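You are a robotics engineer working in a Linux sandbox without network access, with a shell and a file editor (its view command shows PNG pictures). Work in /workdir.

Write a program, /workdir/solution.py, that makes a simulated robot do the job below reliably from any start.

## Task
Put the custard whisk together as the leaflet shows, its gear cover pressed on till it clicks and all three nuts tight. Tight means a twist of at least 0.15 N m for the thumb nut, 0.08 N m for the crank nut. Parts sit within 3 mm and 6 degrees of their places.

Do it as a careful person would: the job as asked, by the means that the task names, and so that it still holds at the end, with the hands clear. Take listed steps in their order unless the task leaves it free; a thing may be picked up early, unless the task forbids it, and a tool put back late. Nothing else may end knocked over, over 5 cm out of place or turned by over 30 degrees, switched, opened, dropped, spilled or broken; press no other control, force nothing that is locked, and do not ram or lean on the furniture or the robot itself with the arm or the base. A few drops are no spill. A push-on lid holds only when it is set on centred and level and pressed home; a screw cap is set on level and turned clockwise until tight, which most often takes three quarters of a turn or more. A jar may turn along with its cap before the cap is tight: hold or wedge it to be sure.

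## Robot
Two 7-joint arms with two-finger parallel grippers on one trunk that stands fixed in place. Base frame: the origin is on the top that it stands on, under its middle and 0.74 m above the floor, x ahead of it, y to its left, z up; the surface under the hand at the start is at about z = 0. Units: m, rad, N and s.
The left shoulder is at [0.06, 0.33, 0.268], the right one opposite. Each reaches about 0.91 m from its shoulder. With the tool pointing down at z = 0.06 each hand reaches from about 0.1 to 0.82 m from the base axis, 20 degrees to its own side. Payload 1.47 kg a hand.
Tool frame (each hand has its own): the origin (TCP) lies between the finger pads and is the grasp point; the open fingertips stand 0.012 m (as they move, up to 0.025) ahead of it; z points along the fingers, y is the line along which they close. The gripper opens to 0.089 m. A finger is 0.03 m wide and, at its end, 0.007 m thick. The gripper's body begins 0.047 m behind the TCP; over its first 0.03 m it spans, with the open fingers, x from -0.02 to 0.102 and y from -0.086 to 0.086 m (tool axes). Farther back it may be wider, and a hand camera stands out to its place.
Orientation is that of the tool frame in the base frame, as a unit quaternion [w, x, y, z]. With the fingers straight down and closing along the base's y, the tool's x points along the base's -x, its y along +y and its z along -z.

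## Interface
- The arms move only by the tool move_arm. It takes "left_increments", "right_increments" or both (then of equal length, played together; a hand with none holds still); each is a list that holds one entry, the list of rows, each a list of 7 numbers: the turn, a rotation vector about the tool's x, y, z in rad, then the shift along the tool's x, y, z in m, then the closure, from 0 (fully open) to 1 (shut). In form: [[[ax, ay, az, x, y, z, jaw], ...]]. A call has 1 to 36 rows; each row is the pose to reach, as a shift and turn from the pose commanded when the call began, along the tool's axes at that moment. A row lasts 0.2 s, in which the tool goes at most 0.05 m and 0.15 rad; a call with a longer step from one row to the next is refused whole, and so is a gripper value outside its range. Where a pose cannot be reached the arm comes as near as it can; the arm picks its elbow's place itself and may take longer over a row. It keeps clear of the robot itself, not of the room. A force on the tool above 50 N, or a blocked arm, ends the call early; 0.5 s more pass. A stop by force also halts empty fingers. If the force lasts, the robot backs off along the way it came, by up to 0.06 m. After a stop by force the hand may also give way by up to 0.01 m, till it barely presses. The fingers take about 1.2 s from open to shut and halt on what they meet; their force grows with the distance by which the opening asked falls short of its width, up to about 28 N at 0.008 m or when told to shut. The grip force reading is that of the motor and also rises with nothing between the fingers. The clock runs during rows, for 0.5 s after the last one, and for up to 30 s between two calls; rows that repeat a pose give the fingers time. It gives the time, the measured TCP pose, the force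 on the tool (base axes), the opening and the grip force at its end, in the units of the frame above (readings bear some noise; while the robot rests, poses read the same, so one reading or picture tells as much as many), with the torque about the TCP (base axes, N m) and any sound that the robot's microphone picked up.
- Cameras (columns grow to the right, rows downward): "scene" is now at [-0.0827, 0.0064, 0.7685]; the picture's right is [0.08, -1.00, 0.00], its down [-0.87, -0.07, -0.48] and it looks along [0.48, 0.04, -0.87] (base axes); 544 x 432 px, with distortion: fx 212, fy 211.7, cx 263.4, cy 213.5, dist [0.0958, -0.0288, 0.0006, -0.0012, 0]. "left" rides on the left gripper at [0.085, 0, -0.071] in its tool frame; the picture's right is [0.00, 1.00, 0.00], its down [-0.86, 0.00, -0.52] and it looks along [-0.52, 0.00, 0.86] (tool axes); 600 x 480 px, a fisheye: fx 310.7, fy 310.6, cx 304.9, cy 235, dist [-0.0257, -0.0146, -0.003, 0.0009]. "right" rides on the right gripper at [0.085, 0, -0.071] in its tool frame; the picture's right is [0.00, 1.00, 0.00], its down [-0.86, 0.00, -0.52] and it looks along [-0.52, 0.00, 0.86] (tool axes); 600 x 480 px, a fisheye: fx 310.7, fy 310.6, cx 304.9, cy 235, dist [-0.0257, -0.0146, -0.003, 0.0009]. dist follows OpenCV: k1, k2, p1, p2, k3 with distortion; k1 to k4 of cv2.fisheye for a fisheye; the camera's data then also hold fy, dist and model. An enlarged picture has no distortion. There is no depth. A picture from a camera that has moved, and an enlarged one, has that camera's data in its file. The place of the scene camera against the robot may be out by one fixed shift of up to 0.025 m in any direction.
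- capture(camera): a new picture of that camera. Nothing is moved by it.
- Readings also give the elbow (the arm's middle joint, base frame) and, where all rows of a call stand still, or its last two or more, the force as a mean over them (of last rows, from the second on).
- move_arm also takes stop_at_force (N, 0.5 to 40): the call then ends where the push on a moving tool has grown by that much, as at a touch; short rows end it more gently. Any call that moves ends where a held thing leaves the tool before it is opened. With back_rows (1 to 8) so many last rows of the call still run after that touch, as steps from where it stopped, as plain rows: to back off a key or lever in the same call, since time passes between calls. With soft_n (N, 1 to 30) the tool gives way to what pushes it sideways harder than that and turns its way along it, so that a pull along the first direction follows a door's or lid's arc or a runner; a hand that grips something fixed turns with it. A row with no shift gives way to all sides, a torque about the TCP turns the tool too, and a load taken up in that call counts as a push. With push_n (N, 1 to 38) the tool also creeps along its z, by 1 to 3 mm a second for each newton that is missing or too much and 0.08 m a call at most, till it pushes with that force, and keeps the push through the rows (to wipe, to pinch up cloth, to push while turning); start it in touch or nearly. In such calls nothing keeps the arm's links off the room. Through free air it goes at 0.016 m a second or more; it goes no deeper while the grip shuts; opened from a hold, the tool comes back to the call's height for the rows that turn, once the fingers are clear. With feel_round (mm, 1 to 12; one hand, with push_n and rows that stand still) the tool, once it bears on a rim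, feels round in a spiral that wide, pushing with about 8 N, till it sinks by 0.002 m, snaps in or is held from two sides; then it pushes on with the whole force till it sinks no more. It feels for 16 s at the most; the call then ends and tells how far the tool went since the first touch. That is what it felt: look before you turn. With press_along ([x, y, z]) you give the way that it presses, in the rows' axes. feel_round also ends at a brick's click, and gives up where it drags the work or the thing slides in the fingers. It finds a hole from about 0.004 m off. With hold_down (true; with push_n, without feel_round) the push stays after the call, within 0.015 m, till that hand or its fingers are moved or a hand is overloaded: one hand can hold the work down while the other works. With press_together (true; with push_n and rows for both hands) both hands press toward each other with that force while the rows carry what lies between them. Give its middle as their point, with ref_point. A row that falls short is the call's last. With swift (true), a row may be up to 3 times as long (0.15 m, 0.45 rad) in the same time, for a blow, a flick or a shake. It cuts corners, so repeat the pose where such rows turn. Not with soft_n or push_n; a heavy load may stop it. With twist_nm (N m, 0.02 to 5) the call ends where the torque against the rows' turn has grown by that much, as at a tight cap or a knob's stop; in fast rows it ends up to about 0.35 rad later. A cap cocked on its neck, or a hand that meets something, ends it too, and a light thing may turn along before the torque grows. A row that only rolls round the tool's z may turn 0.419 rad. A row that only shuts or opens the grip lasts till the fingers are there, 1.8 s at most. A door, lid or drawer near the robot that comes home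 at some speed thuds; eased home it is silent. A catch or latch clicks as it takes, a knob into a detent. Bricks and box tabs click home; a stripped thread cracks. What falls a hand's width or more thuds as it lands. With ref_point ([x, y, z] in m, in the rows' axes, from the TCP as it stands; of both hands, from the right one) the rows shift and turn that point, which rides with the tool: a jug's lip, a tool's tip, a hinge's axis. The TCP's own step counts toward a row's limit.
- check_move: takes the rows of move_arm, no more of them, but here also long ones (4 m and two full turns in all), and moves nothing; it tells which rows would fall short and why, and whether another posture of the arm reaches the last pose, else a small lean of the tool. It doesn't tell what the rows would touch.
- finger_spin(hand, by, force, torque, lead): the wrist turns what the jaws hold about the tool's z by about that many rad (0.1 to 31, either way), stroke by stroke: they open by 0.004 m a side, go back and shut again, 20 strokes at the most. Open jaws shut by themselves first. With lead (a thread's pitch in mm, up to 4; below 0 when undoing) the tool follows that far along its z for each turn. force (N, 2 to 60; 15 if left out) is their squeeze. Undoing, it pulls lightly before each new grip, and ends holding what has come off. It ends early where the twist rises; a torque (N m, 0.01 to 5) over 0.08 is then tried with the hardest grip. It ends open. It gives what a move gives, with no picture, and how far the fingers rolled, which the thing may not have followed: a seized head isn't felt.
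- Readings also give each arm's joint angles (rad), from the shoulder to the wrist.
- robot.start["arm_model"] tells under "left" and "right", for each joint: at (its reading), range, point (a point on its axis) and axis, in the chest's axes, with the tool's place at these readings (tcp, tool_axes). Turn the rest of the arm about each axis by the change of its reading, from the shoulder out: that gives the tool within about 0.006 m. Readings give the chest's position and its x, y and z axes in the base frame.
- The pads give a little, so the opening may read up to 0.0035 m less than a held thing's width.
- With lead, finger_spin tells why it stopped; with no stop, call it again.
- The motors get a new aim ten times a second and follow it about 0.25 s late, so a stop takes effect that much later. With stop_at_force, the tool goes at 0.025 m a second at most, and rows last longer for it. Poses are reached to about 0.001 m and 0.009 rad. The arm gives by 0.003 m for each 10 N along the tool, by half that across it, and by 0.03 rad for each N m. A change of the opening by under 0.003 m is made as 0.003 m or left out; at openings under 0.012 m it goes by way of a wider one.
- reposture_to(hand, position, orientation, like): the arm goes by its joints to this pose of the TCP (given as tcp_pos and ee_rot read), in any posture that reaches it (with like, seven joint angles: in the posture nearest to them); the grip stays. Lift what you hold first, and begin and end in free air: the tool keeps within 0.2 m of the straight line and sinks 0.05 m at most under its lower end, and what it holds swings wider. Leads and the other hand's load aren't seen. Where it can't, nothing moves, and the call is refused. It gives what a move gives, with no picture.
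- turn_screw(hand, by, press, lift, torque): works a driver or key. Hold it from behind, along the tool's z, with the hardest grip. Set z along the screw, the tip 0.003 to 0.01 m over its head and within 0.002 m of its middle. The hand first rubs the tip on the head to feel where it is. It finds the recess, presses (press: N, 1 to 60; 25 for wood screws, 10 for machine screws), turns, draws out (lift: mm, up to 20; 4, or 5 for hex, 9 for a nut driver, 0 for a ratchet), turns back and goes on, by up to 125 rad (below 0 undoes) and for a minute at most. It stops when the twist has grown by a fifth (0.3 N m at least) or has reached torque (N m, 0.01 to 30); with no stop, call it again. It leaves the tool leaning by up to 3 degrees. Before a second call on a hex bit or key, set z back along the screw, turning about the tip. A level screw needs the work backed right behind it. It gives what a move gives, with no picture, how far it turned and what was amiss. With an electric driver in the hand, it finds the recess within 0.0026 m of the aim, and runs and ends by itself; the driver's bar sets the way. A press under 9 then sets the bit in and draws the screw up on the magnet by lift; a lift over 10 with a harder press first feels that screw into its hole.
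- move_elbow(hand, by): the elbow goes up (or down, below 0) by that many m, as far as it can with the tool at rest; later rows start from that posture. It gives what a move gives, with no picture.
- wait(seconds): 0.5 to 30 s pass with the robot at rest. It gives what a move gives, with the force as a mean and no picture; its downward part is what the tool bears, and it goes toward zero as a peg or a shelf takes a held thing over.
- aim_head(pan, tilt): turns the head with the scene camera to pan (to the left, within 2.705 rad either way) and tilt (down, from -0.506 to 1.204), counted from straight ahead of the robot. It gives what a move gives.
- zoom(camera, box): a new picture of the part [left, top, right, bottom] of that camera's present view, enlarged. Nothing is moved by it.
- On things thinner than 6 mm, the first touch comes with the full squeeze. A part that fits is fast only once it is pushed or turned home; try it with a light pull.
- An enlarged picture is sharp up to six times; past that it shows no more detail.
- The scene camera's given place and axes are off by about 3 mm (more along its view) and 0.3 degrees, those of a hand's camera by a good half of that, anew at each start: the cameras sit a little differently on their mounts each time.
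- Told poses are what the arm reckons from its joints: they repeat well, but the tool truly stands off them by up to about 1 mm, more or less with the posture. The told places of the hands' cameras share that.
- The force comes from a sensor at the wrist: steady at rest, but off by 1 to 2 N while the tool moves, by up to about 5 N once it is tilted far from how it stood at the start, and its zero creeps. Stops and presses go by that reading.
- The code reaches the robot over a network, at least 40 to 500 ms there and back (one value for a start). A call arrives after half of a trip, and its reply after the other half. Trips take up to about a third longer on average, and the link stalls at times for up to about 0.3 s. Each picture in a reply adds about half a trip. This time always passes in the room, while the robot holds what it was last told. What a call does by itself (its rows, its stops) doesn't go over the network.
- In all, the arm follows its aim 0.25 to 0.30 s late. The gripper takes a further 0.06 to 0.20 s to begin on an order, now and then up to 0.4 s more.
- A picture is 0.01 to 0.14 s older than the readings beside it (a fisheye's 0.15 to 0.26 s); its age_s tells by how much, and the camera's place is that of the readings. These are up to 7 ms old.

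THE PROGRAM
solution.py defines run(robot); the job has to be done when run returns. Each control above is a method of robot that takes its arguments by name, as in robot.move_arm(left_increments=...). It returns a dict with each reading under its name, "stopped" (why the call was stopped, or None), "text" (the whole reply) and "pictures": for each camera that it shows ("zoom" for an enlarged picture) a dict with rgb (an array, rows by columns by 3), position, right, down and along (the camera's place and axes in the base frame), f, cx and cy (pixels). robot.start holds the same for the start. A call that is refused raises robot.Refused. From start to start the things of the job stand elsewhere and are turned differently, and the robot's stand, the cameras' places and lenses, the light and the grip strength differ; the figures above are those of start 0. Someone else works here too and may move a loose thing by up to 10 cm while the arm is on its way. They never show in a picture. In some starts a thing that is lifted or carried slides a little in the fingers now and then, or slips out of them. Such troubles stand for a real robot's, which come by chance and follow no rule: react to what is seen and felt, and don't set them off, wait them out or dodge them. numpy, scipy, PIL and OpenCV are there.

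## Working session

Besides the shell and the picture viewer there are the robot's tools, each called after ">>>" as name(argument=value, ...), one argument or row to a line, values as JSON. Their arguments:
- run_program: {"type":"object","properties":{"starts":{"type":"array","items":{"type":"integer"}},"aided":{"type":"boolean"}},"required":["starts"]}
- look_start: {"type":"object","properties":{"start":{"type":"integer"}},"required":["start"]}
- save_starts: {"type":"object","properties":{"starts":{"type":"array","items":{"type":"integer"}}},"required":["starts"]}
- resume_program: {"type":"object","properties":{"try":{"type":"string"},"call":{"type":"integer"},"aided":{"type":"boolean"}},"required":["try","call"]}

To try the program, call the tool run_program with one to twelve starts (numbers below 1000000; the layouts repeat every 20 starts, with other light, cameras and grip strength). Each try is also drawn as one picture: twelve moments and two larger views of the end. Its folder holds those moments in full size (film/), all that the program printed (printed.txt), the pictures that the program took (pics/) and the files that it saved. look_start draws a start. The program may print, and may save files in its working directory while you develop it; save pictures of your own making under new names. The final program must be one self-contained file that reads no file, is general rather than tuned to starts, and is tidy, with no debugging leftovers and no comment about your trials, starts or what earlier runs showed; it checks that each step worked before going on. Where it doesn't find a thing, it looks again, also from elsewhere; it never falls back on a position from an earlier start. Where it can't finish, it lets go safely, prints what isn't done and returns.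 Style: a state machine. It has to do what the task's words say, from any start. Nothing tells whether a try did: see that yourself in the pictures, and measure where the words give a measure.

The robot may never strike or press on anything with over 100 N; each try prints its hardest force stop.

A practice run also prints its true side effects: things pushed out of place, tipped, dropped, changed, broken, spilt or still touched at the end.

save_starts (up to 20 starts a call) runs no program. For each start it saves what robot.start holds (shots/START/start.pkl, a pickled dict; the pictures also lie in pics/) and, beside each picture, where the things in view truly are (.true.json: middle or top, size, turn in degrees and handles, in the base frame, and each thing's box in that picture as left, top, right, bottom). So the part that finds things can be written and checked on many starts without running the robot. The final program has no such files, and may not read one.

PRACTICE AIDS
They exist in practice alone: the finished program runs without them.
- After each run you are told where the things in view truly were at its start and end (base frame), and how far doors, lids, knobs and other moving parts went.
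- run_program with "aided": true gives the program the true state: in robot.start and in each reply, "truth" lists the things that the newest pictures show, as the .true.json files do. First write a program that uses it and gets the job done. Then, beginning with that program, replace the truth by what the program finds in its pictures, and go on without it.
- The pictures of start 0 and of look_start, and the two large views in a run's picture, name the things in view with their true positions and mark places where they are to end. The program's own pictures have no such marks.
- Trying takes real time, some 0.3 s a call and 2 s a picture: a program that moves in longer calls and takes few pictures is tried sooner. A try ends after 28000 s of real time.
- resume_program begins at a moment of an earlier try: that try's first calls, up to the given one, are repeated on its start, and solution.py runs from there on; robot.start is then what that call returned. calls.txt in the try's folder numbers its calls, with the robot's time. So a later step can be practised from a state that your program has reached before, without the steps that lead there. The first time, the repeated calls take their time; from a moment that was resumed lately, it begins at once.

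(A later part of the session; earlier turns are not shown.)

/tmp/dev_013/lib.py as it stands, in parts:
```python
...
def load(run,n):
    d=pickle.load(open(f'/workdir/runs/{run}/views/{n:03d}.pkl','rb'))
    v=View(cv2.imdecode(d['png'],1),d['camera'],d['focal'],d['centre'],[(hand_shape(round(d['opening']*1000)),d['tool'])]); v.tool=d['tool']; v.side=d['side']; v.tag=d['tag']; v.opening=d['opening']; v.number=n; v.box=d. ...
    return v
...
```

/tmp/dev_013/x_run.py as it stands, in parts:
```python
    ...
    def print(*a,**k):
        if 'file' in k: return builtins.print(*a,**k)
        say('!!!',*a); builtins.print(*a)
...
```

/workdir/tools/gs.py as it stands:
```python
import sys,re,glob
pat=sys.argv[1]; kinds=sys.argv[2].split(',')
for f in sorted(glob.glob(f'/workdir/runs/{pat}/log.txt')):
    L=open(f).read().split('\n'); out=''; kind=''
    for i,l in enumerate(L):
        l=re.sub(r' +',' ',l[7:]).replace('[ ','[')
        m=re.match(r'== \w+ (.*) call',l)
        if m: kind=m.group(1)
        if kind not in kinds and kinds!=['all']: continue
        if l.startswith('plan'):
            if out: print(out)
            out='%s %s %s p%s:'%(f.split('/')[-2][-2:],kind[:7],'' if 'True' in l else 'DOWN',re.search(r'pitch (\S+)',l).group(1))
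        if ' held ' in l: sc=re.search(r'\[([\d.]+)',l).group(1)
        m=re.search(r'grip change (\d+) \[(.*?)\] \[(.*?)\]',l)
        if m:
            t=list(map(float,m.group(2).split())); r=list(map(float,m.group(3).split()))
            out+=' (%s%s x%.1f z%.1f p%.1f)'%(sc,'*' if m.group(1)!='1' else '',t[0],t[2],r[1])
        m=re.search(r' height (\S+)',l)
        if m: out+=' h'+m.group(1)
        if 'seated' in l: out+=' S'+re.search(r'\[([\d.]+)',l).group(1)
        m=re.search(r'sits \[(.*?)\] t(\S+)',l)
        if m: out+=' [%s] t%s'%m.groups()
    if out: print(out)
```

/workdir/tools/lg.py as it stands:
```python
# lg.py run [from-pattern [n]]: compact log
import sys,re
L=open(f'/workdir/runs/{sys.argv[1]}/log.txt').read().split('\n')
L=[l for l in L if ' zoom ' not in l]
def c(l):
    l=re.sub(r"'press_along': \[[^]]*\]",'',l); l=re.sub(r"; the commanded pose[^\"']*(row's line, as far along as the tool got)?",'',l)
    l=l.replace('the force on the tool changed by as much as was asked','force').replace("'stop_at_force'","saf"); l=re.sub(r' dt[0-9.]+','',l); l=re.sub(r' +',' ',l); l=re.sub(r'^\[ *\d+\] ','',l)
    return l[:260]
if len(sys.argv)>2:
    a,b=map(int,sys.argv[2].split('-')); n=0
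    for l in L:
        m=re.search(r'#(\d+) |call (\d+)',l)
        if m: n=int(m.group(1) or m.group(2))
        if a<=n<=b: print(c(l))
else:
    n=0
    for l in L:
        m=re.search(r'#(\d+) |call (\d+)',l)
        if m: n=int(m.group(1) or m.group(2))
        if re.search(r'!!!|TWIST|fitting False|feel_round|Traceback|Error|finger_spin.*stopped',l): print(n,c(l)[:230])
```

```bash
cd /workdir && sed -i "s/if ' held ' in l: sc/if re.match(r' *held ',l): sc/" tools/gs.py; python3 tools/gs.py '015*' "bridge,thumb nut,small gear,large gear,cover,crank,crank nut" | tail -n +14 | cut -c1-150
```

```text
22 bridge  p-0:
22 bridge  p-0:
22 bridge  p-0: (0.61 x0.7 z-0.5 p0.1) (0.6 x0.7 z-0.6 p0.1) h0.8 S0.62 [-0. 0.1 -0. ] t0.2
22 thumb n DOWN p20: (0.51 x-0.0 z0.7 p0.9)
22 thumb n  p-0: (0.56 x-0.6 z1.3 p0.7) (0.45 x-0.4 z0.9 p0.6) h7.1 h6.5 S0.34 [-0. 1.2 7.3] t1.1
22 thumb n  p-0: (0.45 x0.1 z-0.1 p0.5) (0.37 x0.5 z-0.5 p0.4) h6.8 h6.9 S0.33 [-0.5 0.1 6.4] t1.4
22 small g  p-0: (0.51 x0.4 z0.4 p0.3) (0.53 x0.2 z0.4 p-0.1) (0.54 x0.3 z0.4 p-0.0) h1.7 S0.54 [0.2 -0.8 2.3] t0.1
22 small g  p-0: (0.61 x-0.7 z-0.1 p0.1) (0.63 x-0.7 z-0.2 p0.1) (0.6 x-0.6 z-3.9 p0.1) (0.61 x-0.6 z-3.9 p0.1) h2.0 S0.66 [-0.4 0.2 1.4] t0.1
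22 large g  p-0: (0.48 x0.2 z0.9 p0.2) (0.51 x0.3 z0.8 p0.2) h0.4 S0.49 [0.8 1. 1.7] t0.2
22 cover  p-0:
22 cover  p-0: (0.66 x0.2 z0.1 p0.2) (0.62 x0.2 z0.1 p0.2) h2.3 h0.5 S0.68 [-0.1 -0. 0.1] t0.2
22 crank  p-0: (0.66 x0.9 z-0.4 p0.1) (0.67 x0.8 z-0.4 p-0.0) h0.2 S0.58 [-1. -0.2 0.8] t2.4
22 crank n  p-0: (0.45 x0.1 z2.2 p0.5) (0.4 x0.1 z2.2 p0.4) h6.6 h7.5 S0.35 [0.2 0.6 8.4] t1.4
24 bridge DOWN p10: (0.61 x0.9 z-0.2 p0.3)
24 bridge  p-0: (0.57 x0.9 z-0.2 p-0.5) (0.56 x0.9 z-0.1 p-0.4) h-0.2 S0.57 [0. -0.1 -0.5] t0.3
24 thumb n  p-0: (0.51 x-1.0 z1.6 p0.5) (0.43 x-0.4 z1.0 p0.2) h12.6 h6.8 h7.5 S0.37 [-0.2 0.4 7.8] t0.7
24 thumb n DOWN p-170: (0.5 x-0.9 z1.8 p-0.8)
24 thumb n DOWN p90: (0.54 x2.0 z-0.1 p0.3)
24 thumb n DOWN p-90: (0.45 x-0.4 z1.0 p-0.1)
24 thumb n DOWN p-60: (0.39 x0.3 z1.1 p-1.2)
24 thumb n  p-0: (0.51 x-0.7 z1.8 p0.5) (0.41 x-0.4 z1.4 p0.3) h12.6 h6.9 h7.3 S0.03 [-0.3 -0.1 -1.5] t0.8
24 small g  p-0: (0.56 x0.4 z0.3 p0.3) (0.57 x0.4 z0.3 p0.0) h1.2 S0.6 [-0.3 -0.5 1.8] t0.2
24 small g  p-0: (0.56 x-0.3 z0.5 p-0.1) (0.57 x-0.3 z0.3 p-0.5) (0.51 x-0.3 z0.4 p-0.5) h0.2 S0.63 [0.3 1.1 1.9] t0.1
24 large g  p-0: (0.5 x-0.1 z0.6 p-0.0) (0.56 x-0.1 z0.5 p-0.1) h1.4 S0.5 [-0.8 -0.5 1.8] t0.3
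24 cover  p-0:
24 cover  p-0: (0.63 x0.3 z0.1 p-0.4) (0.64 x0.3 z-0.0 p-0.4) h1.3 h-0.1 S0.67 [-0.2 0. -0.3] t0.1
24 crank  p-0: (0.61 x0.8 z0.0 p0.1) (0.63 x0.7 z0.1 p-0.1) h0.8 S0.65 [-0. 0.2 0.1] t2.1
24 crank n  p-0: (0.49 x-0.2 z0.5 p0.4) (0.4 x0.1 z-0.1 p-0.2) h6.7 h7.4 S0.34 [-0.2 -0.1 5.8] t1.4
25 bridge  p-0: (0.6 x1.1 z-0.3 p0.0) (0.61 x1.1 z-0.2 p0.1) h-0.0 S0.64 [-0. -0. -0.2] t0.2
25 thumb n  p-0: (0.53 x0.2 z-0.1 p0.3) (0.46 x0.5 z-0.6 p0.1) h12.5 h6.2 h7.4 S0.05 [0.2 0.5 1.1] t1.0
25 thumb n  p-0: (0.55 x0.6 z0.0 p0.5) (0.47 x0.8 z-0.3 p0.2) h12.5 h6.5 h7.9 S0.08 [1.1 0.5 -0.1] t0.3
25 small g  p-0: (0.52 x-0.4 z0.6 p0.6) (0.55 x-0.5 z0.7 p0.4) h1.0 S0.63 [-1.1 -0.5 2. ] t0.1
25 small g  p-0: (0.53 x0.5 z0.8 p0.3) (0.52 x0.5 z0.8 p0.1) (0.55 x0.5 z0.7 p0.1) h2.7 S0.63 [0.7 -0.5 3.8] t0.5
25 large g  p-0: (0.56 x0.3 z-0.0 p-0.5) (0.58 x0.4 z-0.1 p-0.5) h35.8 h2.3 S0.57 [0.8 -1.2 3.1] t0.3
25 cover  p-0: (0.67 x-0.6 z0.5 p-0.3) (0.63 x-0.6 z0.4 p-0.3) h1.6 h0.4 S0.66 [0. 0. -0.1] t0.1
25 crank  p-0: (0.6 x-0.5 z-0.0 p-0.1) (0.59 x-0.5 z-0.1 p-0.3) h0.6 S0.66 [-0.6 -0.3 1.4] t2.6
25 crank n  p-0: (0.51 x0.4 z-1.0 p0.6) (0.45 x0.4 z-1.1 p0.2) h6.4 h7.2 S0.34 [-0.6 0.5 8.1] t2.7
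26 bridge  p-0: (0.54 x-0.8 z5.1 p0.1) (0.56 x-0.8 z5.0 p0.1) h8.2 h0.7 S0.49 [-0.1 -0. 0.4] t0.2
26 thumb n  p-0: (0.45 x-1.0 z1.0 p0.8) (0.39 x-0.7 z0.5 p0.3) h5.5 h6.7 S0.32 [-0. 0.4 4.3] t1.6
26 thumb n DOWN p20: (0.55 x0.2 z0.7 p0.7)
26 thumb n  p-0: (0.51 x-1.5 z1.0 p0.8) (0.44 x-1.1 z0.5 p0.3) h6.5 h6.8 S0.33 [-0.8 -0.1 6.2] t1.4
26 small g  p-0: (0.6 x0.0 z-0.3 p0.3) (0.62 x-0.1 z-0.3 p0.3) (0.58 x-0.2 z-0.1 p0.4) h15.6 h3.6 S0.64 [-2. -1. 2.7] t3.7
26 small g  p-0: (0.58 x-0.3 z0.3 p0.2) (0.56 x-0.3 z0.3 p0.2) (0.54 x-0.3 z0.2 p0.1) h2.6 S0.59 [0.7 0.3 3.3] t0.6
26 large g  p-0: (0.52 x-0.3 z0.6 p0.2) (0.53 x-0.2 z0.5 p0.2) h1.4 S0.53 [-0.5 1.2 2.9] t0.9
26 cover  p-0:
26 cover  p-0:
26 cover  p-0:
26 cover  p-0:
26 cover  p-0:
26 cover  p-0:
28 bridge  p-0: (0.58 x0.9 z0.2 p-0.0) (0.57 x0.9 z0.2 p0.0) h0.1 S0.57 [-0. -0. -0.1] t0.1
28 thumb n  p-0: (0.5 x0.1 z0.9 p0.7) (0.4 x0.5 z0.4 p0.4) h7.2 h6.1 S0.36 [-0.7 1.4 8.9] t1.1
28 thumb n  p-0: (0.51 x0.1 z0.2 p1.3) (0.38 x0.5 z-0.4 p1.0) h7.0 h7.1 S0.32 [-1.1 -0.3 5.8] t1.4
28 small g  p-0: (0.55 x0.1 z0.9 p0.3) (0.57 x0.1 z0.9 p0.2) (0.57 x0.1 z0.9 p0.3) h1.2 S0.61 [0. -0.5 1.7] t0.1
28 small g  p-0: (0.56 x-0.1 z0.4 p0.4) (0.61 x-0.1 z0.3 p0.3) (0.57 x-0.1 z0.3 p0.3) h0.8 S0.62 [0.3 0.6 1.7] t0.0
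28 large g  p-0: (0.58 x-0.9 z1.1 p0.3) (0.58 x-0.8 z0.9 p0.1) h0.9 S0.56 [0.7 0.3 1.8] t0.6
28 cover  p-0: (0.64 x-0.7 z0.4 p-0.3) (0.63 x-0.7 z0.3 p-0.3) h1.7 h0.3 S0.65 [-0.3 -0. 0.1] t0.2
28 crank  p-0: (0.58 x0.1 z-0.1 p0.1) (0.56 x0.1 z-0.1 p0.1) h1.5 S0.71 [0.7 0. 1.6] t2.0
28 crank n  p-0: (0.48 x0.4 z-0.7 p0.9) (0.4 x0.7 z-1.1 p0.3) h6.4 h6.9 S0.35 [-0.4 0.6 7.4] t1.9
29 bridge  p-0: (0.55 x-0.4 z0.6 p-0.3) (0.55 x-0.4 z0.7 p-0.3) h0.9 S0.55 [-0. 0. -0.2] t0.0
29 thumb n  p-0: (0.54 x-0.9 z0.6 p0.7) (0.45 x-0.8 z0.3 p0.5) h7.0 h7.2 S0.3 [0.4 -0.2 4.4] t0.1
29 thumb n DOWN p50: (0.58 x-0.1 z2.1 p0.6)
29 thumb n  p-0: (0.54 x-0.5 z1.3 p0.9) (0.43 x0.2 z0.5 p0.8) h12.6 h6.5 h6.8 S0.04 [0.4 0.4 -0.5] t0.3
29 small g  p-0: (0.61 x-0.1 z1.2 p0.1) (0.58 x-0.1 z1.2 p0.2) (0.59 x-0.0 z1.1 p0.2) h1.2 S0.6 [0.5 -0. 1.5] t0.2
29 small g  p-0: (0.58 x-0.1 z0.3 p0.2) (0.58 x-0.0 z0.2 p0.1) h1.4 S0.66 [0. 1.1 1.5] t0.2
29 large g  p-0: (0.58 x-0.3 z-0.1 p-0.8) (0.57 x-0.4 z-0.0 p-0.8) h0.4 S0.58 [-0.5 -0.1 -0.4] t0.4
29 cover  p-0: (0.67 x-1.1 z-0.6 p-0.3) (0.67 x-1.0 z-0.7 p-0.3) h2.5 h0.7 S0.7 [0. -0. 0.1] t0.1
29 crank  p-0: (0.57 x-0.6 z0.8 p0.0) (0.59 x-0.6 z0.8 p0.1) h0.7 S0.73 [0.1 0.2 1.5] t2.1
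29 crank n DOWN p-70: (0.45 x1.1 z-1.8 p-0.5)
29 crank n DOWN p-70: (0.46 x0.1 z-0.8 p-1.1)
29 crank n  p-0: (0.48 x-0.7 z0.1 p0.5) (0.4 x-0.4 z-0.4 p-0.1) h6.6 h6.9 S0.32 [0.1 -1.2 5.6] t3.6
33 bridge  p-0: (0.58 x0.0 z0.2 p-0.1) (0.58 x0.1 z0.2 p-0.2) h0.3 S0.57 [0. -0. -0.5] t0.5
33 thumb n  p-0: (0.48 x-1.0 z1.2 p1.1) (0.41 x-0.3 z0.4 p0.8) h7.0 h6.9 S0.28 [-0.6 -0.3 4.7] t1.0
33 thumb n  p-0:
33 thumb n  p-0:
33 thumb n  p-0:
33 thumb n DOWN p30: (0.6 x-0.2 z-0.1 p0.4)
33 thumb n  p-0: (0.51 x-1.5 z1.5 p0.6) (0.44 x-1.0 z1.0 p0.4) h7.9 h6.9 S0.31 [-0.1 0.7 6.4] t0.4
33 small g  p-0: (0.5 x-0.1 z0.1 p0.3) (0.51 x-0.2 z0.1 p-0.1) h2.4 S0.53 [0. -1. 2.8] t1.3
33 small g  p-0: (0.45 x0.3 z0.3 p1.1) (0.5 x0.1 z0.4 p0.6) (0.5 x0.0 z0.5 p0.5) h2.9 S0.55 [-0.6 0.1 2.7] t1.2
33 large g  p-0: (0.47 x-0.3 z0.4 p0.1) (0.52 x-0.2 z0.3 p0.1) h0.9 S0.5 [0.6 0.3 0.3] t0.6
33 cover  p-0: (0.6 x0.7 z-0.0 p-0.1) (0.54 x0.8 z-0.1 p-0.1) h2.3 h0.5 S0.66 [-0.2 0.1 0.3] t0.5
33 crank DOWN p50: (0.62 x-1.3 z-1.0 p-0.3)
33 crank  p-0:
33 crank  p-0:
33 crank  p-0:
33 crank  p-0:
33 crank  p-0:
33 crank  p-0:
37 bridge  p-0: (0.57 x-0.2 z0.4 p0.2) (0.57 x-0.2 z0.4 p0.3) h0.7 S0.56 [0. -0.1 -0.2] t0.2
37 thumb n  p-0: (0.4 x-1.0 z1.6 p0.2) (0.36 x-0.3 z0.8 p0.2) h6.8 h6.4 S0.4 [-0.2 0.2 7.7] t1.4
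37 thumb n  p-0: (0.5 x-1.9 z1.8 p0.1) (0.4 x-1.0 z0.8 p0.2) h6.9 h6.7 S0.33 [0.2 1. 7.2] t0.8
37 small g  p-0: (0.44 x-0.0 z0.5 p0.4) (0.49 x-0.3 z0.7 p0.2) (0.49 x-0.4 z0.8 p0.1) h3.0 S0.58 [0.1 0.6 2.8] t0.6
37 small g  p-0: (0.48 x0.1 z0.9 p1.3) (0.48 x-0.0 z0.8 p0.7) (0.44 x-0.1 z0.9 p0.6) h1.5 S0.56 [-0.6 -0.4 2.6] t0.2
37 large g  p-0: (0.48 x-0.5 z0.5 p0.5) (0.52 x-0.3 z0.2 p0.4) h2.6 S0.53 [-0.5 -0.8 1.8] t0.1
37 cover  p-0: (0.6 x-0.2 z0.3 p0.1) (0.62 x-0.2 z0.2 p0.1) h2.8 h1.3 S0.68 [-0. -0.1 0.2] t0.4
37 crank DOWN p-90: (0.72 x-0.2 z-0.1 p-0.4)
37 crank  p-0: (0.54 x0.0 z0.3 p0.1) (0.53 x0.0 z0.3 p0.1) h0.3 S0.61 [0.3 -0.7 0.8] t2.2
37 crank n  p-0: (0.53 x-2.1 z2.4 p-0.0) (0.38 x-1.7 z1.9 p0.0) h11.0 h5.7 h7.3 S0.33 [-0.3 0.8 7.7] t2.3
39 bridge  p-0: (0.61 x0.2 z0.3 p-0.1) (0.61 x0.2 z0.3 p-0.1) h18.5 h-0.3 S0.63 [0.1 0.1 -0.4] t0.3
39 thumb n  p-0: (0.51 x-1.3 z1.9 p0.8) (0.38 x-0.8 z1.3 p0.3) h6.7 h6.7 S0.31 [0.1 0.6 6.5] t2.0
39 thumb n DOWN p-60: (0.37 x-0.5 z0.4 p-0.1)
39 thumb n  p-0: (0.55 x-1.4 z1.6 p0.7) (0.43 x-1.0 z1.0 p0.4) h6.7 h7.4 S0.32 [0.3 0.5 6.1] t1.0
39 small g  p-0: (0.5 x0.9 z0.7 p1.0) (0.48 x0.8 z0.7 p0.4) (0.49 x0.8 z0.7 p0.6) h2.9 S0.56 [-0.2 0.3 2.4] t0.2
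39 small g  p-0: (0.46 x-0.4 z0.5 p0.8) (0.5 x-0.4 z0.3 p0.3) h1.8 S0.62 [-0.3 -1.3 2.4] t0.2
39 large g  p-0: (0.51 x-0.7 z0.5 p0.5) (0.5 x-0.5 z0.3 p0.6) h2.2 S0.51 [-0.1 0.9 2.5] t0.2
39 cover  p-0: (0.61 x0.3 z0.6 p-0.0) (0.61 x0.4 z0.5 p0.0) h1.2 h0.0 S0.67 [-0.1 0. -0.2] t0.3
39 crank  p-0: (0.55 x-0.6 z0.2 p0.2) (0.55 x-0.6 z0.1 p0.2) h-0.0 S0.65 [0.4 0. 0.8] t2.1
39 crank n  p-0: (0.48 x-0.9 z0.7 p1.2) (0.4 x-0.4 z0.2 p1.0) h10.9 h6.8 h7.0 S0.37 [1.1 0.4 9.1] t1.8
```

```bash
cd /workdir && cat dev/p2_vision.py | sed -n 95,233p
```

```text
        grid = np.dstack(np.meshgrid(np.arange(size), np.arange(size)))
        pixels = self.project(self.eye + view.ray(grid))[0].astype(np.float32)
        shrink = np.linalg.norm(pixels[size // 2, size // 2 + 1] - pixels[size // 2, size // 2])
        rgb = cv2.GaussianBlur(self.rgb, (0, 0), max(0.4 * shrink, 0.3))
        view.rgb = cv2.remap(rgb, pixels, None, cv2.INTER_LINEAR, borderMode=cv2.BORDER_REPLICATE)
        return view


def edge_strength(tensor, nx, ny):
    """The gradient across an edge with this normal, less that along it."""
    xx, xy, yy = tensor[..., 0], tensor[..., 1], tensor[..., 2]
    across = np.maximum(xx * nx * nx + 2 * xy * nx * ny + yy * ny * ny, 0)
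    return np.sqrt(across) - 1.3 * np.sqrt(np.maximum(xx + yy - across, 0))


def match_edges(view, pixels, normals, reach):
    """For each pixel, the offset along its normal to the likeliest edge, and how clear that edge is."""
    blur = 1.1 if reach < 5 else 1.8 if reach < 12 else 3.0
    step = 0.6 * blur
    offsets = np.arange(-int(reach / step) - 1, int(reach / step) + 2) * step
    line = (pixels[:, None] + offsets[None, :, None] * normals[:, None]).astype(np.float32)
    tangent = (normals[:, None, ::-1] * [1, -1] * 1.5 * blur).astype(np.float32)
    tensor = sum(cv2.remap(view.tensor(blur), line + k * tangent, None, cv2.INTER_LINEAR) for k in (-1, 0, 1)) / 3
    strength = edge_strength(tensor, normals[:, :1], normals[:, 1:])
    left, middle, right = strength[:, :-2], strength[:, 1:-1], strength[:, 2:]
    clear = np.where((middle >= left) & (middle > right) & (middle > 0.004), middle / (np.abs(middle) + 0.02), 0)
    best = (clear * np.exp(-1.2 * (offsets[1:-1] / reach) ** 2)).argmax(1)
    rows = np.arange(len(best))
    left, middle, right = left[rows, best], middle[rows, best], right[rows, best]
    finer = 0.5 * (left - right) / np.minimum(left + right - 2 * middle, -1e-9)
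    return offsets[best + 1] + np.clip(finer, -0.5, 0.5) * step, clear[rows, best]


@dataclass
class Fit:
    pose: np.ndarray
    scores: np.ndarray
    lengths: np.ndarray
    slips: np.ndarray

    @property
    def score(self):
        """The share of the edges in sight that were found."""
        return float(np.average(self.scores, weights=self.lengths + 1e-6))

    @property
    def support(self):
        """The length of edge found, less a toll on that looked for; this ranks poses of one part."""
        return float(np.mean(self.lengths * (self.scores - 0.25)))


def visible_edges(shape, pose, view, most, least=0.3):
    index, weight = shape.seen_from(apply(inverse(pose), view.eye), most)
    free = view.sees(apply(pose, shape.points[index]))
    length = max(weight[free].sum(), least * weight.sum(), 1e-9)
    return index[free], weight[free] / length, length


def edge_normals(view, points, tangents):
    pixels, depth = view.project(points)
    along = unit(view.project(points + 0.1 * MM * tangents)[0] - pixels)
    return pixels, along[:, ::-1] * [1, -1], depth


def fit_edges(shape, pose, views, reach, loose, axes=np.eye(3), play=0.01 * MM, most=600, least=0.3):
    """Moves the shape until its edges lie on those in the views.

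    reach: how far off the first pose may be. loose: the spread allowed round it, as shift and turn (one value
    or three, along the given axes). play: how far each view's camera may stand off its told place.
    most: the number of edge points to try. least: the share of the edges that must be in sight for a full score.
    """
    first, count = pose, 6 + 2 * len(views)
    spread = np.r_[np.ones(3) * loose[0], np.ones(3) * loose[1]]
    prior = np.zeros((count, count))
    prior[:6, :6] = np.kron(np.eye(2), axes) @ np.diag(spread ** -2) @ np.kron(np.eye(2), axes).T
    prior[6:, 6:] = np.eye(count - 6) * play ** -2
    slips, scores = np.zeros((len(views), 2)), np.zeros(len(views))
    for stage, share in enumerate((1, 1, 0.7, 0.5, 0.35, 0.25, 0.15, 0.1, 0, 0)):
        if stage % 3 == 0:
            seen = [visible_edges(shape, pose, view, most, least) for view in views]
        pivot = apply(pose, shape.middle)
        terms = []
        for k, (view, (index, weight, _)) in enumerate(zip(views, seen)):
            if len(index) < 5:
                scores[k] = 0.0
                continue
            points = apply(pose, shape.points[index])
            pixels, normals, depth = edge_normals(view, points, shape.tangents[index] @ pose[:3, :3].T)
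            scale = view.focal / depth
            window = max(share * reach * scale.mean(), 2.2, 0.25 * MM * scale.mean())
            offset, clear = match_edges(view, pixels + slips[k] * scale.mean(), normals, window)
            scores[k] = float(weight @ (clear * np.exp(-(offset / window / 0.55) ** 2)))
            slope = (pixels - view.centre) / view.focal
            push = np.c_[normals, -(normals * slope).sum(1)] @ view.camera[:3, :3].T
            jacobian = np.zeros((len(index), count))
            jacobian[:, :6] = np.c_[push, np.cross(points - pivot, push)]
            jacobian[:, 6 + 2 * k:8 + 2 * k] = normals
            terms.append((jacobian, offset / scale, weight * clear, 0.35 * window / scale.mean()))
        state = np.r_[pivot - apply(first, shape.middle), rotvec_of(pose @ first.T), slips.ravel()]
        step = np.zeros(count)
        for _ in range(4):
            hessian, gradient = prior.copy(), -prior @ state
            for jacobian, offset, weight, noise in terms:
                weight = 60 * weight / (noise ** 2 + (offset - jacobian @ step) ** 2)
                hessian += jacobian.T @ (jacobian * weight[:, None])
                gradient += jacobian.T @ (offset * weight)
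            step = np.linalg.solve(hessian, gradient)
        pose = shift(pivot + step[:3]) @ turn(step[3:6]) @ shift(-pivot) @ pose
        slips += step[6:].reshape(-1, 2)
    return Fit(pose, scores, np.array([length for _, _, length in seen]), slips)


def stitched(left, right):
    """One wide picture from two enlarged ones that were taken from the same place."""
    spans = [(np.array([[0, 0], view.rgb.shape[1::-1]]) - view.centre) * left.focal / view.focal for view in (left, right)]
    low = np.array([spans[0][0, 0], max(span[0, 1] for span in spans)])
    size = (np.array([spans[1][1, 0], min(span[1, 1] for span in spans)]) - low - 1).astype(int)
    halves = []
    for view in (left, right):
        scale = left.focal / view.focal
        halves.append(cv2.warpAffine(view.rgb, np.c_[np.eye(2) * scale, -low - view.centre * scale], tuple(size)))
    first, last = int(spans[1][0, 0] - low[0]) + 3, int(spans[0][1, 0] - low[0]) - 3
    gain = np.sqrt(halves[1][:, first:last].mean((0, 1)) / halves[0][:, first:last].mean((0, 1)))
    share = np.clip((np.arange(size[0]) - first) / (last - first), 0, 1)[None, :, None]
    rgb = np.clip(halves[0] * gain * (1 - share) + halves[1] / gain * share, 0, 255).astype(np.uint8)
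    return View(rgb, left.camera, left.focal, -low, left.blockers, left.white)


def table_colour(views):
    """The bare table's chroma: that of the bluer half of what the views show of the work area."""
    samples = []
    for view in views:
        pixels = view.project(GRID[::3, ::3].reshape(-1, 3))[0]
        columns, rows = pixels[view.inside(pixels)].astype(int).T
        samples.append(np.c_[tuple(plane[rows, columns] for plane in view.chroma()[:2])])
    samples = np.vstack(samples)
    return np.median(samples[samples[:, 1] > np.percentile(samples[:, 1], 45)], axis=0)
```

```bash
cd /workdir && grep -E "crank nut|^.{7} +crank " runs/015_start33/log.txt | head -8 | cut -c1-120; python3 tools/lg.py 015_start33 384-409 | cut -c1-170; echo; python3 tools/lg.py 015_start24 262-278 | cut -c1-330
```

```text
[ 109]    crank [0.55 0.53] [ 150.2 -377.1   12.9] t87.9 y-18.4
[ 109]    crank [0.26 0.13] [270.3 184.2  26.8] t88.8 y7.3
[ 109]    crank [0.25 0.12] [138.9 266.2   3.1] t7.6 y-93.4
[ 118]    crank nut [0.26 0.3 ] [228.6 401.5  16.4] t102.5 y0.1
[ 118]    crank nut [0.19] [ 308.2 -419.8    2.7] t21.1 y-178.0
[ 118]    crank nut [0.13 0.08] [205.  410.8  27.5] t115.6 y15.8
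== plan crank call 384
plan right fitting False cost 0.63 open 39 pitch 50 [ 195.9 -424.2 30.8] t139.3 y-101.9
== pick crank call 384
#386 R 18 [ 189.4 -449.1 61. ] F [0.6 0. 0.3] M [-0.01 0.04 0.06] op38.5 q7 -1.54 ['hardest press of base, trunk or arm so far: 37 N', 'stops so far: 1']
pick crank [0.58 0.5 ] [ 153.2 -376. 13.6] t90.4 y-18.7
moved 0.6 mm 0.4 deg
#388 R 5 {saf: 8} [ 192.4 -437.8 47.8] F [0.4 0.4 0. ] M [-0.03 0.01 0.03] op38.5 q7 -1.54 ['hardest press of base, trunk or arm so far: 37 N', 'stops so far: 1']
#389 R 9 {saf: 6} [ 196.1 -424.8 31.3] F [0.4 0.2 0.3] M [-0.03 0.02 0.04] op38.5 q7 -1.52 ['hardest press of base, trunk or arm so far: 37 N', 'stops so far: 1']
#390 R 1 [ 196.1 -424.8 31.4] F [0.4 0.2 0.5] M [-0.03 0.01 0.04] op20.8 q7 -1.52 ['hardest press of base, trunk or arm so far: 37 N', 'stops so far: 1']
#391 R 7 [ 196.1 -424.7 76.2] F [-0.1 0.2 -0.4] M [-0.04 -0.05 -0.01] op20.8 q7 -1.48 ['hardest press of base, trunk or arm so far: 37 N', 'stops so far: 1']
== put_down crank call 391
#393 R 20 [ 238.9 -457.6 161.4] F [ 0.5 0.5 -0.5] M [-0.07 0.02 0.03] op20.8 q7 0.32 ['hardest press of base, trunk or arm so far: 37 N', 'stops so far: 1']
#394 R 9 [ 250.6 -468.3 78.3] F [ 0.3 0.5 -0.4] M [-0.07 0. 0.03] op20.8 q7 0.61 ['hardest press of base, trunk or arm so far: 37 N', 'stops so far: 1']
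held crank [0.62] [ 304.9 -453.4 43.3] t7.7 y179.9
grip change 1 [-1.32 -0.28 -1. ] [ 0.46 -0.31 -0.36]
#397 R 3 {saf: 10} [ 250.6 -468. 44.8] F [ 0.5 0.2 -0.2] M [-0.06 0.03 0.05] op20.8 q7 0.63 ['hardest press of base, trunk or arm so far: 37 N', 'stops so far: 1']
#398 R 11 {saf: 5} [ 251.2 -468.7 36.8] F [0.2 0.2 0.3] M [-0.04 -0.01 0.04] op20.8 q7 0.64 ['hardest press of base, trunk or arm so far: 37 N', 'stops so far: 1', "stopp
#399 R 1 [ 251.2 -468.7 36.8] F [0.3 0.3 0.1] M [-0.03 0.01 0.04] op29.9 q7 0.64 ['hardest press of base, trunk or arm so far: 37 N', 'stops so far: 1']
#400 R 7 [ 251.4 -508.4 82.4] F [0.5 0.3 0. ] M [-0.02 0.02 0.05] op29.9 q7 0.60 ['hardest press of base, trunk or arm so far: 37 N', 'stops so far: 1']
== choose crank call 400
== look crank call 400
#402 R 8 [ 289.8 -467.2 126.6] F [0.4 0.1 0.3] M [-0.01 0.04 0. ] op88.9 q7 0.76 ['hardest press of base, trunk or arm so far: 37 N', 'stops so far: 1']
look crank [0.55] [ 306.1 -452.7 1.2] t0.4 y177.7
== plan crank call 403
plan right fitting True cost 0.38 open 42 pitch -0 [ 306. -452.8 27.3] t180.0 y-177.7
== pick crank call 403
#405 R 13 [ 305.8 -452.9 67.9] F [0.2 0.2 0.4] M [-0.01 0.02 0. ] op42.1 q7 0.07 ['hardest press of base, trunk or arm so far: 37 N', 'stops so far: 1']
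pick crank [0.62 0.55] [ 305.9 -452.5 1.4] t0.5 y177.7
moved 0.3 mm 0.0 deg
#407 R 5 {saf: 8} [ 306. -452.4 49.1] F [ 0.3 -0.1 0.4] M [ 0.04 0.04 -0.01] op42.1 q7 0.08 ['hardest press of base, trunk or arm so far: 37 N', 'stops so far: 1']
#408 R 9 {saf: 6} [ 306.5 -452.4 39.8] F [0.5 0.4 0.6] M [-0.02 0.03 -0.01] op42.4 q7 0.07 ['hardest press of base, trunk or arm so far: 37 N', 'stops so far: 1', "stoppe
!!! crank: the hand met something on its way down
== recover crank call 408
#409 wait {'seconds': 1} ['hardest press of base, trunk or arm so far: 37 N', 'stops so far: 1']

#263 L 14 [428.3 188.5 180.6] F [-0.6 -0.2 -0.1] M [ 0.03 -0.1 -0.03] op24.9 q7 1.52 
held thumb nut [0.51] [428.1 187.7 150.1] t0.5 y61.2
grip change 1 [-0.74 0.1 1.8 ] [-0.35 0.5 0.43]
whisk [0.61] [408.2 102.7 0.7] t0.2 y77.1
== align thumb nut call 264
#266 L 3 {saf: 10} [427.8 189. 147.8] F [-0.1 -0.1 -0.4] M [ 0. -0.03 -0.03] op24.9 q7 1.54 
held thumb nut [0.41] [427.3 188.4 117.7] t0.6 y61.8
grip change 1 [-0.43 0.07 1.4 ] [-0.14 0.31 0.73]
whisk [0.6] [408.6 102.3 0.3] t0.2 y77.0
off by 0.58 mm 0.73 deg [0.48 0. 0.33]
== insert thumb nut call 267
#268 L 4 {saf: 8} [428. 188.9 138.4] F [-0.1 -0.4 0. ] M [ 0.07 -0.02 -0.03] op24.9 q7 1.54 
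#269 L 10 {saf: 7} [428.5 190. 134.2] F [-0.3 0.7 -0.4] M [ 0.05 -0.04 -0.04] op24.9 q7 1.54 ["stopped in row 5 (left hand): force's line, as far along as the tool got"]
height 12.6 lateral [0.22 1. ]
#271 L 3 {'push_n': 10, 'feel_round': 2.5, } [430.6 197.7 128.5] F [ 1.3 -5. 8.2] M [ 0.06 0.02 -0.01] op24.9 q7 1.44 ['the left tool went since the first touch: [0.0017, 0.0074, -0.0009]']
height 6.9 lateral [2.32 8.7 ]
== screw thumb nut call 271
#272 L 1 [430.6 197.6 128.5] F [ 0. -0.6 0.2] M [ 0.1 -0.01 -0.03] op33.6 q7 1.44 
#273 L 3 {saf: 8} [425.4 192.6 120.9] F [-0.5 0. -0.1] M [ 0. -0.08 -0.03] op33.6 q7 1.51 
#274 L 2 [427.5 187.9 126.9] F [-0.4 -0.2 -0.1] M [ 0.04 -0.07 -0.03] op33.6 q7 1.49 
#275 L finger_spin {'by': 1.0, 'lead': 1.0, 'torque': 0.255} [424.9 192.9 127.5] F [-0.1 -0.1 0.2] M [ 0.02 -0.02 -0.03] op37.7 q7 0.48 ['fingers rolled: 0.995', 'strokes: 1']
height 7.3 
== release thumb nut call 275
#276 L 1 [424.9 192.9 127.5] F [-0.1 -0.2 0.1] M [ 0.03 -0.02 -0.02] op33.6 q7 0.48 
#277 L 7 [424.9 192.7 187.6] F [0. 0.1 0.2] M [-0.01 0. -0.03] op33.6 q7 0.46 
== check thumb nut call 277
whisk [0.27] [407.3 104.3 0.8] t0.3 y73.9
whisk [0.35] [406.9 103.6 0.5] t0.2 y73.9
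seated thumb nut [0.03] [431.1 188.8 90.2] t0.8 y-116.7
sits [-0.3 -0.1 -1.5] t0.8 y-0.1
```

```bash
cd /workdir && for s in 25 29; do echo == $s; grep -n -B9 -A12 "height 12" runs/015_start$s/log.txt | grep -v zoom | cut -d']' -f2- | sed -E "s/ +/ /g; s/'press_along': \[[^]]*\]//; s/dt[0-9.]+//; s/the force on the tool changed.*//" | grep -E "whisk|off by|height|feel_round|sits|seated|finger_spin|held" | cut -c1-330; done
```

```text
== 25
 held thumb nut [0.46] [372.3 117.8 119.1] t0.3 y-164.5
 whisk [0.58] [372.1 206.2 1.4] t0.3 y90.3
 off by 0.22 mm 0.18 deg [ 0.19 -0.01 -0.1 ]
 height 12.5 lateral [ 0.41 -0.49]
 #139 L 3 {'push_n': 10, 'feel_round': 2.5, }  [370.9 110.5 126.8] F [-4.7 4.7 8.8] M [0.02 0. 0.02] op24.3 q7 -1.14 ['the left tool went since the first touch: [-0.0017, -0.0069, -0.0006]']
 height 6.2 lateral [-1.69 -7.59]
 #143 L finger_spin {'by': 1.0, 'lead': 1.0, 'torque': 0.255}  [375.4 112.9 128.6] F [-0.1 0.4 -0.1] M [-0.06 -0.02 0.02] op37.6 q7 -2.18 ['fingers rolled: 0.995', 'strokes: 1']
 height 7.4 
 held thumb nut [0.47] [376.8 286.1 120. ] t0.5 y-33.3
 whisk [0.6] [373.3 198.6 0.4] t0.5 y87.3
 off by 1.15 mm 0.67 deg [-0.1 0.09 -1.14]
 height 12.5 lateral [0.1 0.31]
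 #169 L 3 {'push_n': 10, 'feel_round': 2.5, }  [377.2 294.6 127.3] F [-0.5 -5.8 9.8] M [-0.18 0. 0.05] op24.3 q7 -1.49 ['the left tool went since the first touch: [0.0001, 0.0078, -0.0052]']
 height 6.5 lateral [0.6 8.01]
 #173 L finger_spin {'by': 1.0, 'lead': 1.0, 'torque': 0.255}  [372.8 289.7 129. ] F [ 0. 0.2 -0.4] M [-0.03 0. 0.03] op37.2 q7 -2.39 ['fingers rolled: 0.995', 'strokes: 1']
 height 7.9 
== 29
 held thumb nut [0.43] [383.7 133.5 118.4] t0.3 y164.8
 whisk [0.61] [384.7 46.2 0.3] t0.3 y90.5
 off by 0.62 mm 0.85 deg [-0.42 0.44 0.15]
 height 12.6 lateral [ 0.12 -0.44]
 #162 L 3 {'push_n': 10, 'feel_round': 2.5, }  [378.3 139.9 127.7] F [-1.3 -0.3 9.6] M [0.03 0.14 0. ] op24.8 q7 -1.11 ['the left tool went since the first touch: [-0.0042, 0.0067, -0.0007]']
 height 6.5 lateral [-4.88 6.26]
 #166 L finger_spin {'by': 1.0, 'lead': 1.0, 'torque': 0.255}  [378.7 137.9 127.5] F [ 0.8 -0.3 0.3] M [ 0.04 0.13 -0.01] op37.4 q7 -2.14 ['fingers rolled: 0.995', 'strokes: 1']
 height 6.8 
```

```bash
cd /workdir && for r in runs/015*; do n=$(grep -n -m1 "hardest press" $r/log.txt | cut -d: -f1); [ -n "$n" ] && { echo == $r; sed -n "$((n-7)),$((n+2))p" $r/log.txt | cut -c1-420; grep -o "hardest press[^]]*stops so far: [0-9]*" $r/log.txt | uniq; }; done; grep -c reposture runs/015*/log.txt
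```

```text
== runs/015_start33
[ 857] #136 zoom 38 left [256, 170, 356, 270] dt3.1
[ 861]    look thumb nut [0.45] [129.4 210.7   1. ] t1.1 y57.5
[ 861] == plan thumb nut call 136
[ 889] #138 L 19  dt7.1 [328.7 601.4 299.1] F [0.1 0.  0.3] M [ 0.    0.01 -0.01] op88.9 q7 -2.12 
[ 889] plan right fitting True cost 0.76 open 43 pitch -0 [122.6 208.3  29.7] t180.0 y160.0
[ 889] == pick thumb nut call 138
[ 900] #140 R 9  dt2.9 [ 340.3 -263.7  359.4] F [0. 0. 0.] M [ 0.01 -0.01  0.  ] op42.4 q7 -1.08 
[ 903] #141 R reposture_to {'position': [0.3403, -0.2637, 0.3594], 'orientation': [-0.09002021180658074, 0.7011574275156999, 0.7011574275157001, 0.09302088553346663], 'like': [0.06464826607119643, -0.6737381056832527, -0.03389609991330172, 2.2738139055509836, 0.23804172731517367, 1.5277539906438178, -1.5416390552760815]} dt2.7 [ 328.5 -268.4  360.5] F [0.2 0.2 0.4] M [-0.04  0.02  0.  ] op42.4 q7 -1.26 ['the right wr
[ 906] #142 check right hand would fall short: row 20 (row 20: the arm would meet the robot's body; short by 0.019 m and 0.0 rad; another posture of the arm reaches the last pose)
[ 909] #143 check right hand would fall short: row 25 (row 25: the arm would meet the robot's body; short by 0.019 m and 0.0 rad; another posture of the arm reaches the last pose)
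hardest press of base, trunk or arm so far: 37 N', 'stops so far: 1
runs/015_start21/log.txt:0
runs/015_start22/log.txt:0
runs/015_start24/log.txt:0
runs/015_start25/log.txt:0
runs/015_start26/log.txt:1
runs/015_start28/log.txt:0
runs/015_start29/log.txt:0
runs/015_start33/log.txt:1
runs/015_start37/log.txt:0
runs/015_start39/log.txt:1
```

```bash
cd /workdir && for s in 33 26 39; do grep -B3 -A3 reposture runs/015_start$s/log.txt | sed -E "s/'orientation': \[[^]]*\]//" | cut -c1-900; echo; done; grep -n "#14[0-2] \|^14[0-2]" runs/015_start33/calls.txt | cut -c1-400; grep -h "check" runs/015_start33/log.txt | sed -n 1,200p | cut -d'#' -f2 | sed -E 's/^[0-9]+ //; s/row [0-9]+//g; s/[0-9.]+ m/_/; s/[0-9.]+ rad/_/' | cut -c1-150 | sort | uniq -c | sort -rn | head
```

```text
[ 889] plan right fitting True cost 0.76 open 43 pitch -0 [122.6 208.3  29.7] t180.0 y160.0
[ 889] == pick thumb nut call 138
[ 900] #140 R 9  dt2.9 [ 340.3 -263.7  359.4] F [0. 0. 0.] M [ 0.01 -0.01  0.  ] op42.4 q7 -1.08 
[ 903] #141 R reposture_to {'position': [0.3403, -0.2637, 0.3594], , 'like': [0.06464826607119643, -0.6737381056832527, -0.03389609991330172, 2.2738139055509836, 0.23804172731517367, 1.5277539906438178, -1.5416390552760815]} dt2.7 [ 328.5 -268.4  360.5] F [0.2 0.2 0.4] M [-0.04  0.02  0.  ] op42.4 q7 -1.26 ['the right wrist leant on something, up to 45 N', 'hardest press of base, trunk or arm so far: 37 N', 'stops so far: 1', 'stopped (right hand): the arm was blocked (hand on something outside); the commanded pose is now the measured one']
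[ 906] #142 check right hand would fall short: row 20 (row 20: the arm would meet the robot's body; short by 0.019 m and 0.0 rad; another posture of the arm reaches the last pose)
[ 909] #143 check right hand would fall short: row 25 (row 25: the arm would meet the robot's body; short by 0.019 m and 0.0 rad; another posture of the arm reaches the last pose)
[ 914] #144 check right hand would fall short: row 30 (row 30: the arm would meet the robot's body; short by 0.019 m and 0.0 rad; another posture of the arm reaches the last pose)

[1643] #320 L 20  dt5.4 [297.4 410.9 266.5] F [ 0.5 -0.1  0.5] M [0.04 0.06 0.  ] op76.0 q7 -0.90 
[1645] #321 L 7  dt2.2 [329.4 599.9 300.8] F [ 0.3 -0.3  0.4] M [ 0.05  0.03 -0.01] op76.0 q7 -1.74 
[1651] #323 R 9  dt3.0 [ 340.  -263.4  359.3] F [-0.7 -0.7 -0.3] M [ 0.13 -0.1  -0.03] op88.4 q7 -0.85 
[1654] #324 R reposture_to {'position': [0.34, -0.2634, 0.3593], , 'like': [0.0629619676563389, -0.671269056444545, -0.03416045551944405, 2.272311089637052, 0.24235647775858404, 1.5317101021196562, -1.543475639186262]} dt2.8 [ 339.9 -263.   359.1] F [-0.5 -0.6 -0.2] M [ 0.11 -0.06 -0.03] op88.4 q7 -1.54 
[1656] !!! cover: the right arm has no clear way
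[1656] == look cover call 324
[1661] #326 R 10  dt3.1 [ 189.8 -206.7  135.8] F [ 0.1  0.  -0.1] M [-0.02  0.01  0.01] op88.4 q7 -1.10 

[ 895] #148 check right hand would fall short: row 18, 19, 20, 21, 22, 23 (row 18: joint 2, 7 at its end (1 is at the shoulder); short by 0.002 m and 0.14 rad; another posture of the arm reaches the last pose)
[ 899] #149 check right hand would fall short: row 18, 19, 20, 21, 22, 23 (row 18: joint 2, 7 at its end (1 is at the shoulder); short by 0.001 m and 0.192 rad; another posture of the arm reaches the last pose)
[ 907] #151 R 12  dt6.7 [ 340.2 -264.2  360.4] F [-0.1  0.5  0.3] M [ 0.    0.06 -0.03] op8.1 q7 -1.62 
[ 912] #152 R reposture_to {'position': [0.3402, -0.2642, 0.3604], , 'like': [0.7922068463549222, -1.3998634059584627, -0.01929290398924942, 2.9275148545462812, -0.9563167397402981, 1.0947889520974137, -1.935394963537091]} dt5.1 [ 340.  -264.   360.4] F [-0.1  0.3  0.2] M [ 0.02  0.05 -0.01] op8.1 q7 -1.94 
[ 923] #154 R 15  dt9.0 [388.3  49.5 126.7] F [-0.3  0.5  0.4] M [-0.01  0.06 -0.02] op8.1 q7 -0.69 
[ 926] #155 zoom 34 right [133, 22, 474, 363] dt3.4
[ 927]    held beater [0.35] [405.8  46.3  35. ] t0.3 y-10.5

140:140 341.3 s move_arm
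141:141 342.9 s reposture_to
142:142 343.3 s check_move
     12 check right hand would fall short:  (: the arm would meet the robot's body; short by _ and _; another posture of the arm reaches the last pose)
      6 check right hand would fall short: , 18, 19, 20, 21 (: the arm would meet the other arm; short by _ and _; another posture of the arm reaches the last
      4 check right hand would fall short: , 23, 24, 25, 26 (: the arm would meet the other arm; short by _ and _; another posture of the arm reaches the last
      4 check right hand would fall short: , 22, 24, 25, 26, 27, 28 (: the arm would meet the other arm; short by _ and _; another posture of the arm reaches 
      4 check right hand would fall short: , 22, 23, 24, 25, 26, 27, 28, 29 (: the arm would meet the other arm; short by _ and _; another posture of the arm 
      4 check right hand would fall short: , 18, 19, 20, 21, 22 (: the arm would meet the other arm; short by _ and _; another posture of the arm reaches the 
      4 check right hand would fall short: , 17, 18, 19, 20 (: the arm would meet the other arm; short by _ and _; another posture of the arm reaches the last
      2 check right hand would fall short: , 24, 25, 26, 27, 28, 29, 30 (: the arm would meet the other arm; short by _ and _; another posture of the arm reac
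      2 check right hand would fall short: , 22, 23, 24, 25, 26, 27, 28 (: the arm would meet the other arm; short by _ and _; another posture of the arm reac
      2 check right hand would fall short: , 22, 23, 24, 25, 26, 27 (: the arm would meet the other arm; short by _ and _; another posture of the arm reaches 
```

```bash
cd /workdir && python3 - <<'F'
import json,glob
for s in range(20):
    T={}
    for c in ('scene','left','right'):
        for t in json.load(open(f'shots/{s}/pics/000_{c}.true.json'))['things']: T[t['name']]=t
    print(s,'leaflet',T.get('whisk leaflet',{}).get('centre'),[(t['name'],t['centre'],t.get('size')) for t in T.values() if t['centre'][2]>0.5 and 'board' in t['name']])
import cv2,numpy as np
ims=[cv2.imread(f'shots/{s}/pics/000_scene.png') for s in (13,1,17,0)]
cv2.imwrite('v/a.png',cv2.resize(np.vstack([np.hstack(ims[:2]),np.hstack(ims[2:])]),None,fx=1.4,fy=1.4))
F
```

```text
0 leaflet [0.563, 0.05, 0.133] []
1 leaflet [0.531, 0.097, 0.133] []
2 leaflet [0.615, 0.055, 0.133] []
3 leaflet [0.621, 0.121, 0.133] []
4 leaflet [0.624, 0.128, 0.133] []
5 leaflet None []
6 leaflet [0.626, 0.059, 0.133] []
7 leaflet [0.613, 0.05, 0.133] []
8 leaflet [0.621, 0.087, 0.133] []
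9 leaflet [0.612, 0.074, 0.133] []
10 leaflet [0.621, 0.043, 0.133] []
11 leaflet [0.623, -0.013, 0.133] []
12 leaflet [0.625, 0.185, 0.133] []
13 leaflet [0.524, 0.005, 0.133] []
14 leaflet [0.627, 0.084, 0.133] []
15 leaflet [0.573, 0.119, 0.133] []
16 leaflet [0.624, -0.01, 0.133] []
17 leaflet [0.567, 0.059, 0.133] []
18 leaflet [0.619, 0.07, 0.133] []
19 leaflet [0.623, 0.021, 0.133] []
```

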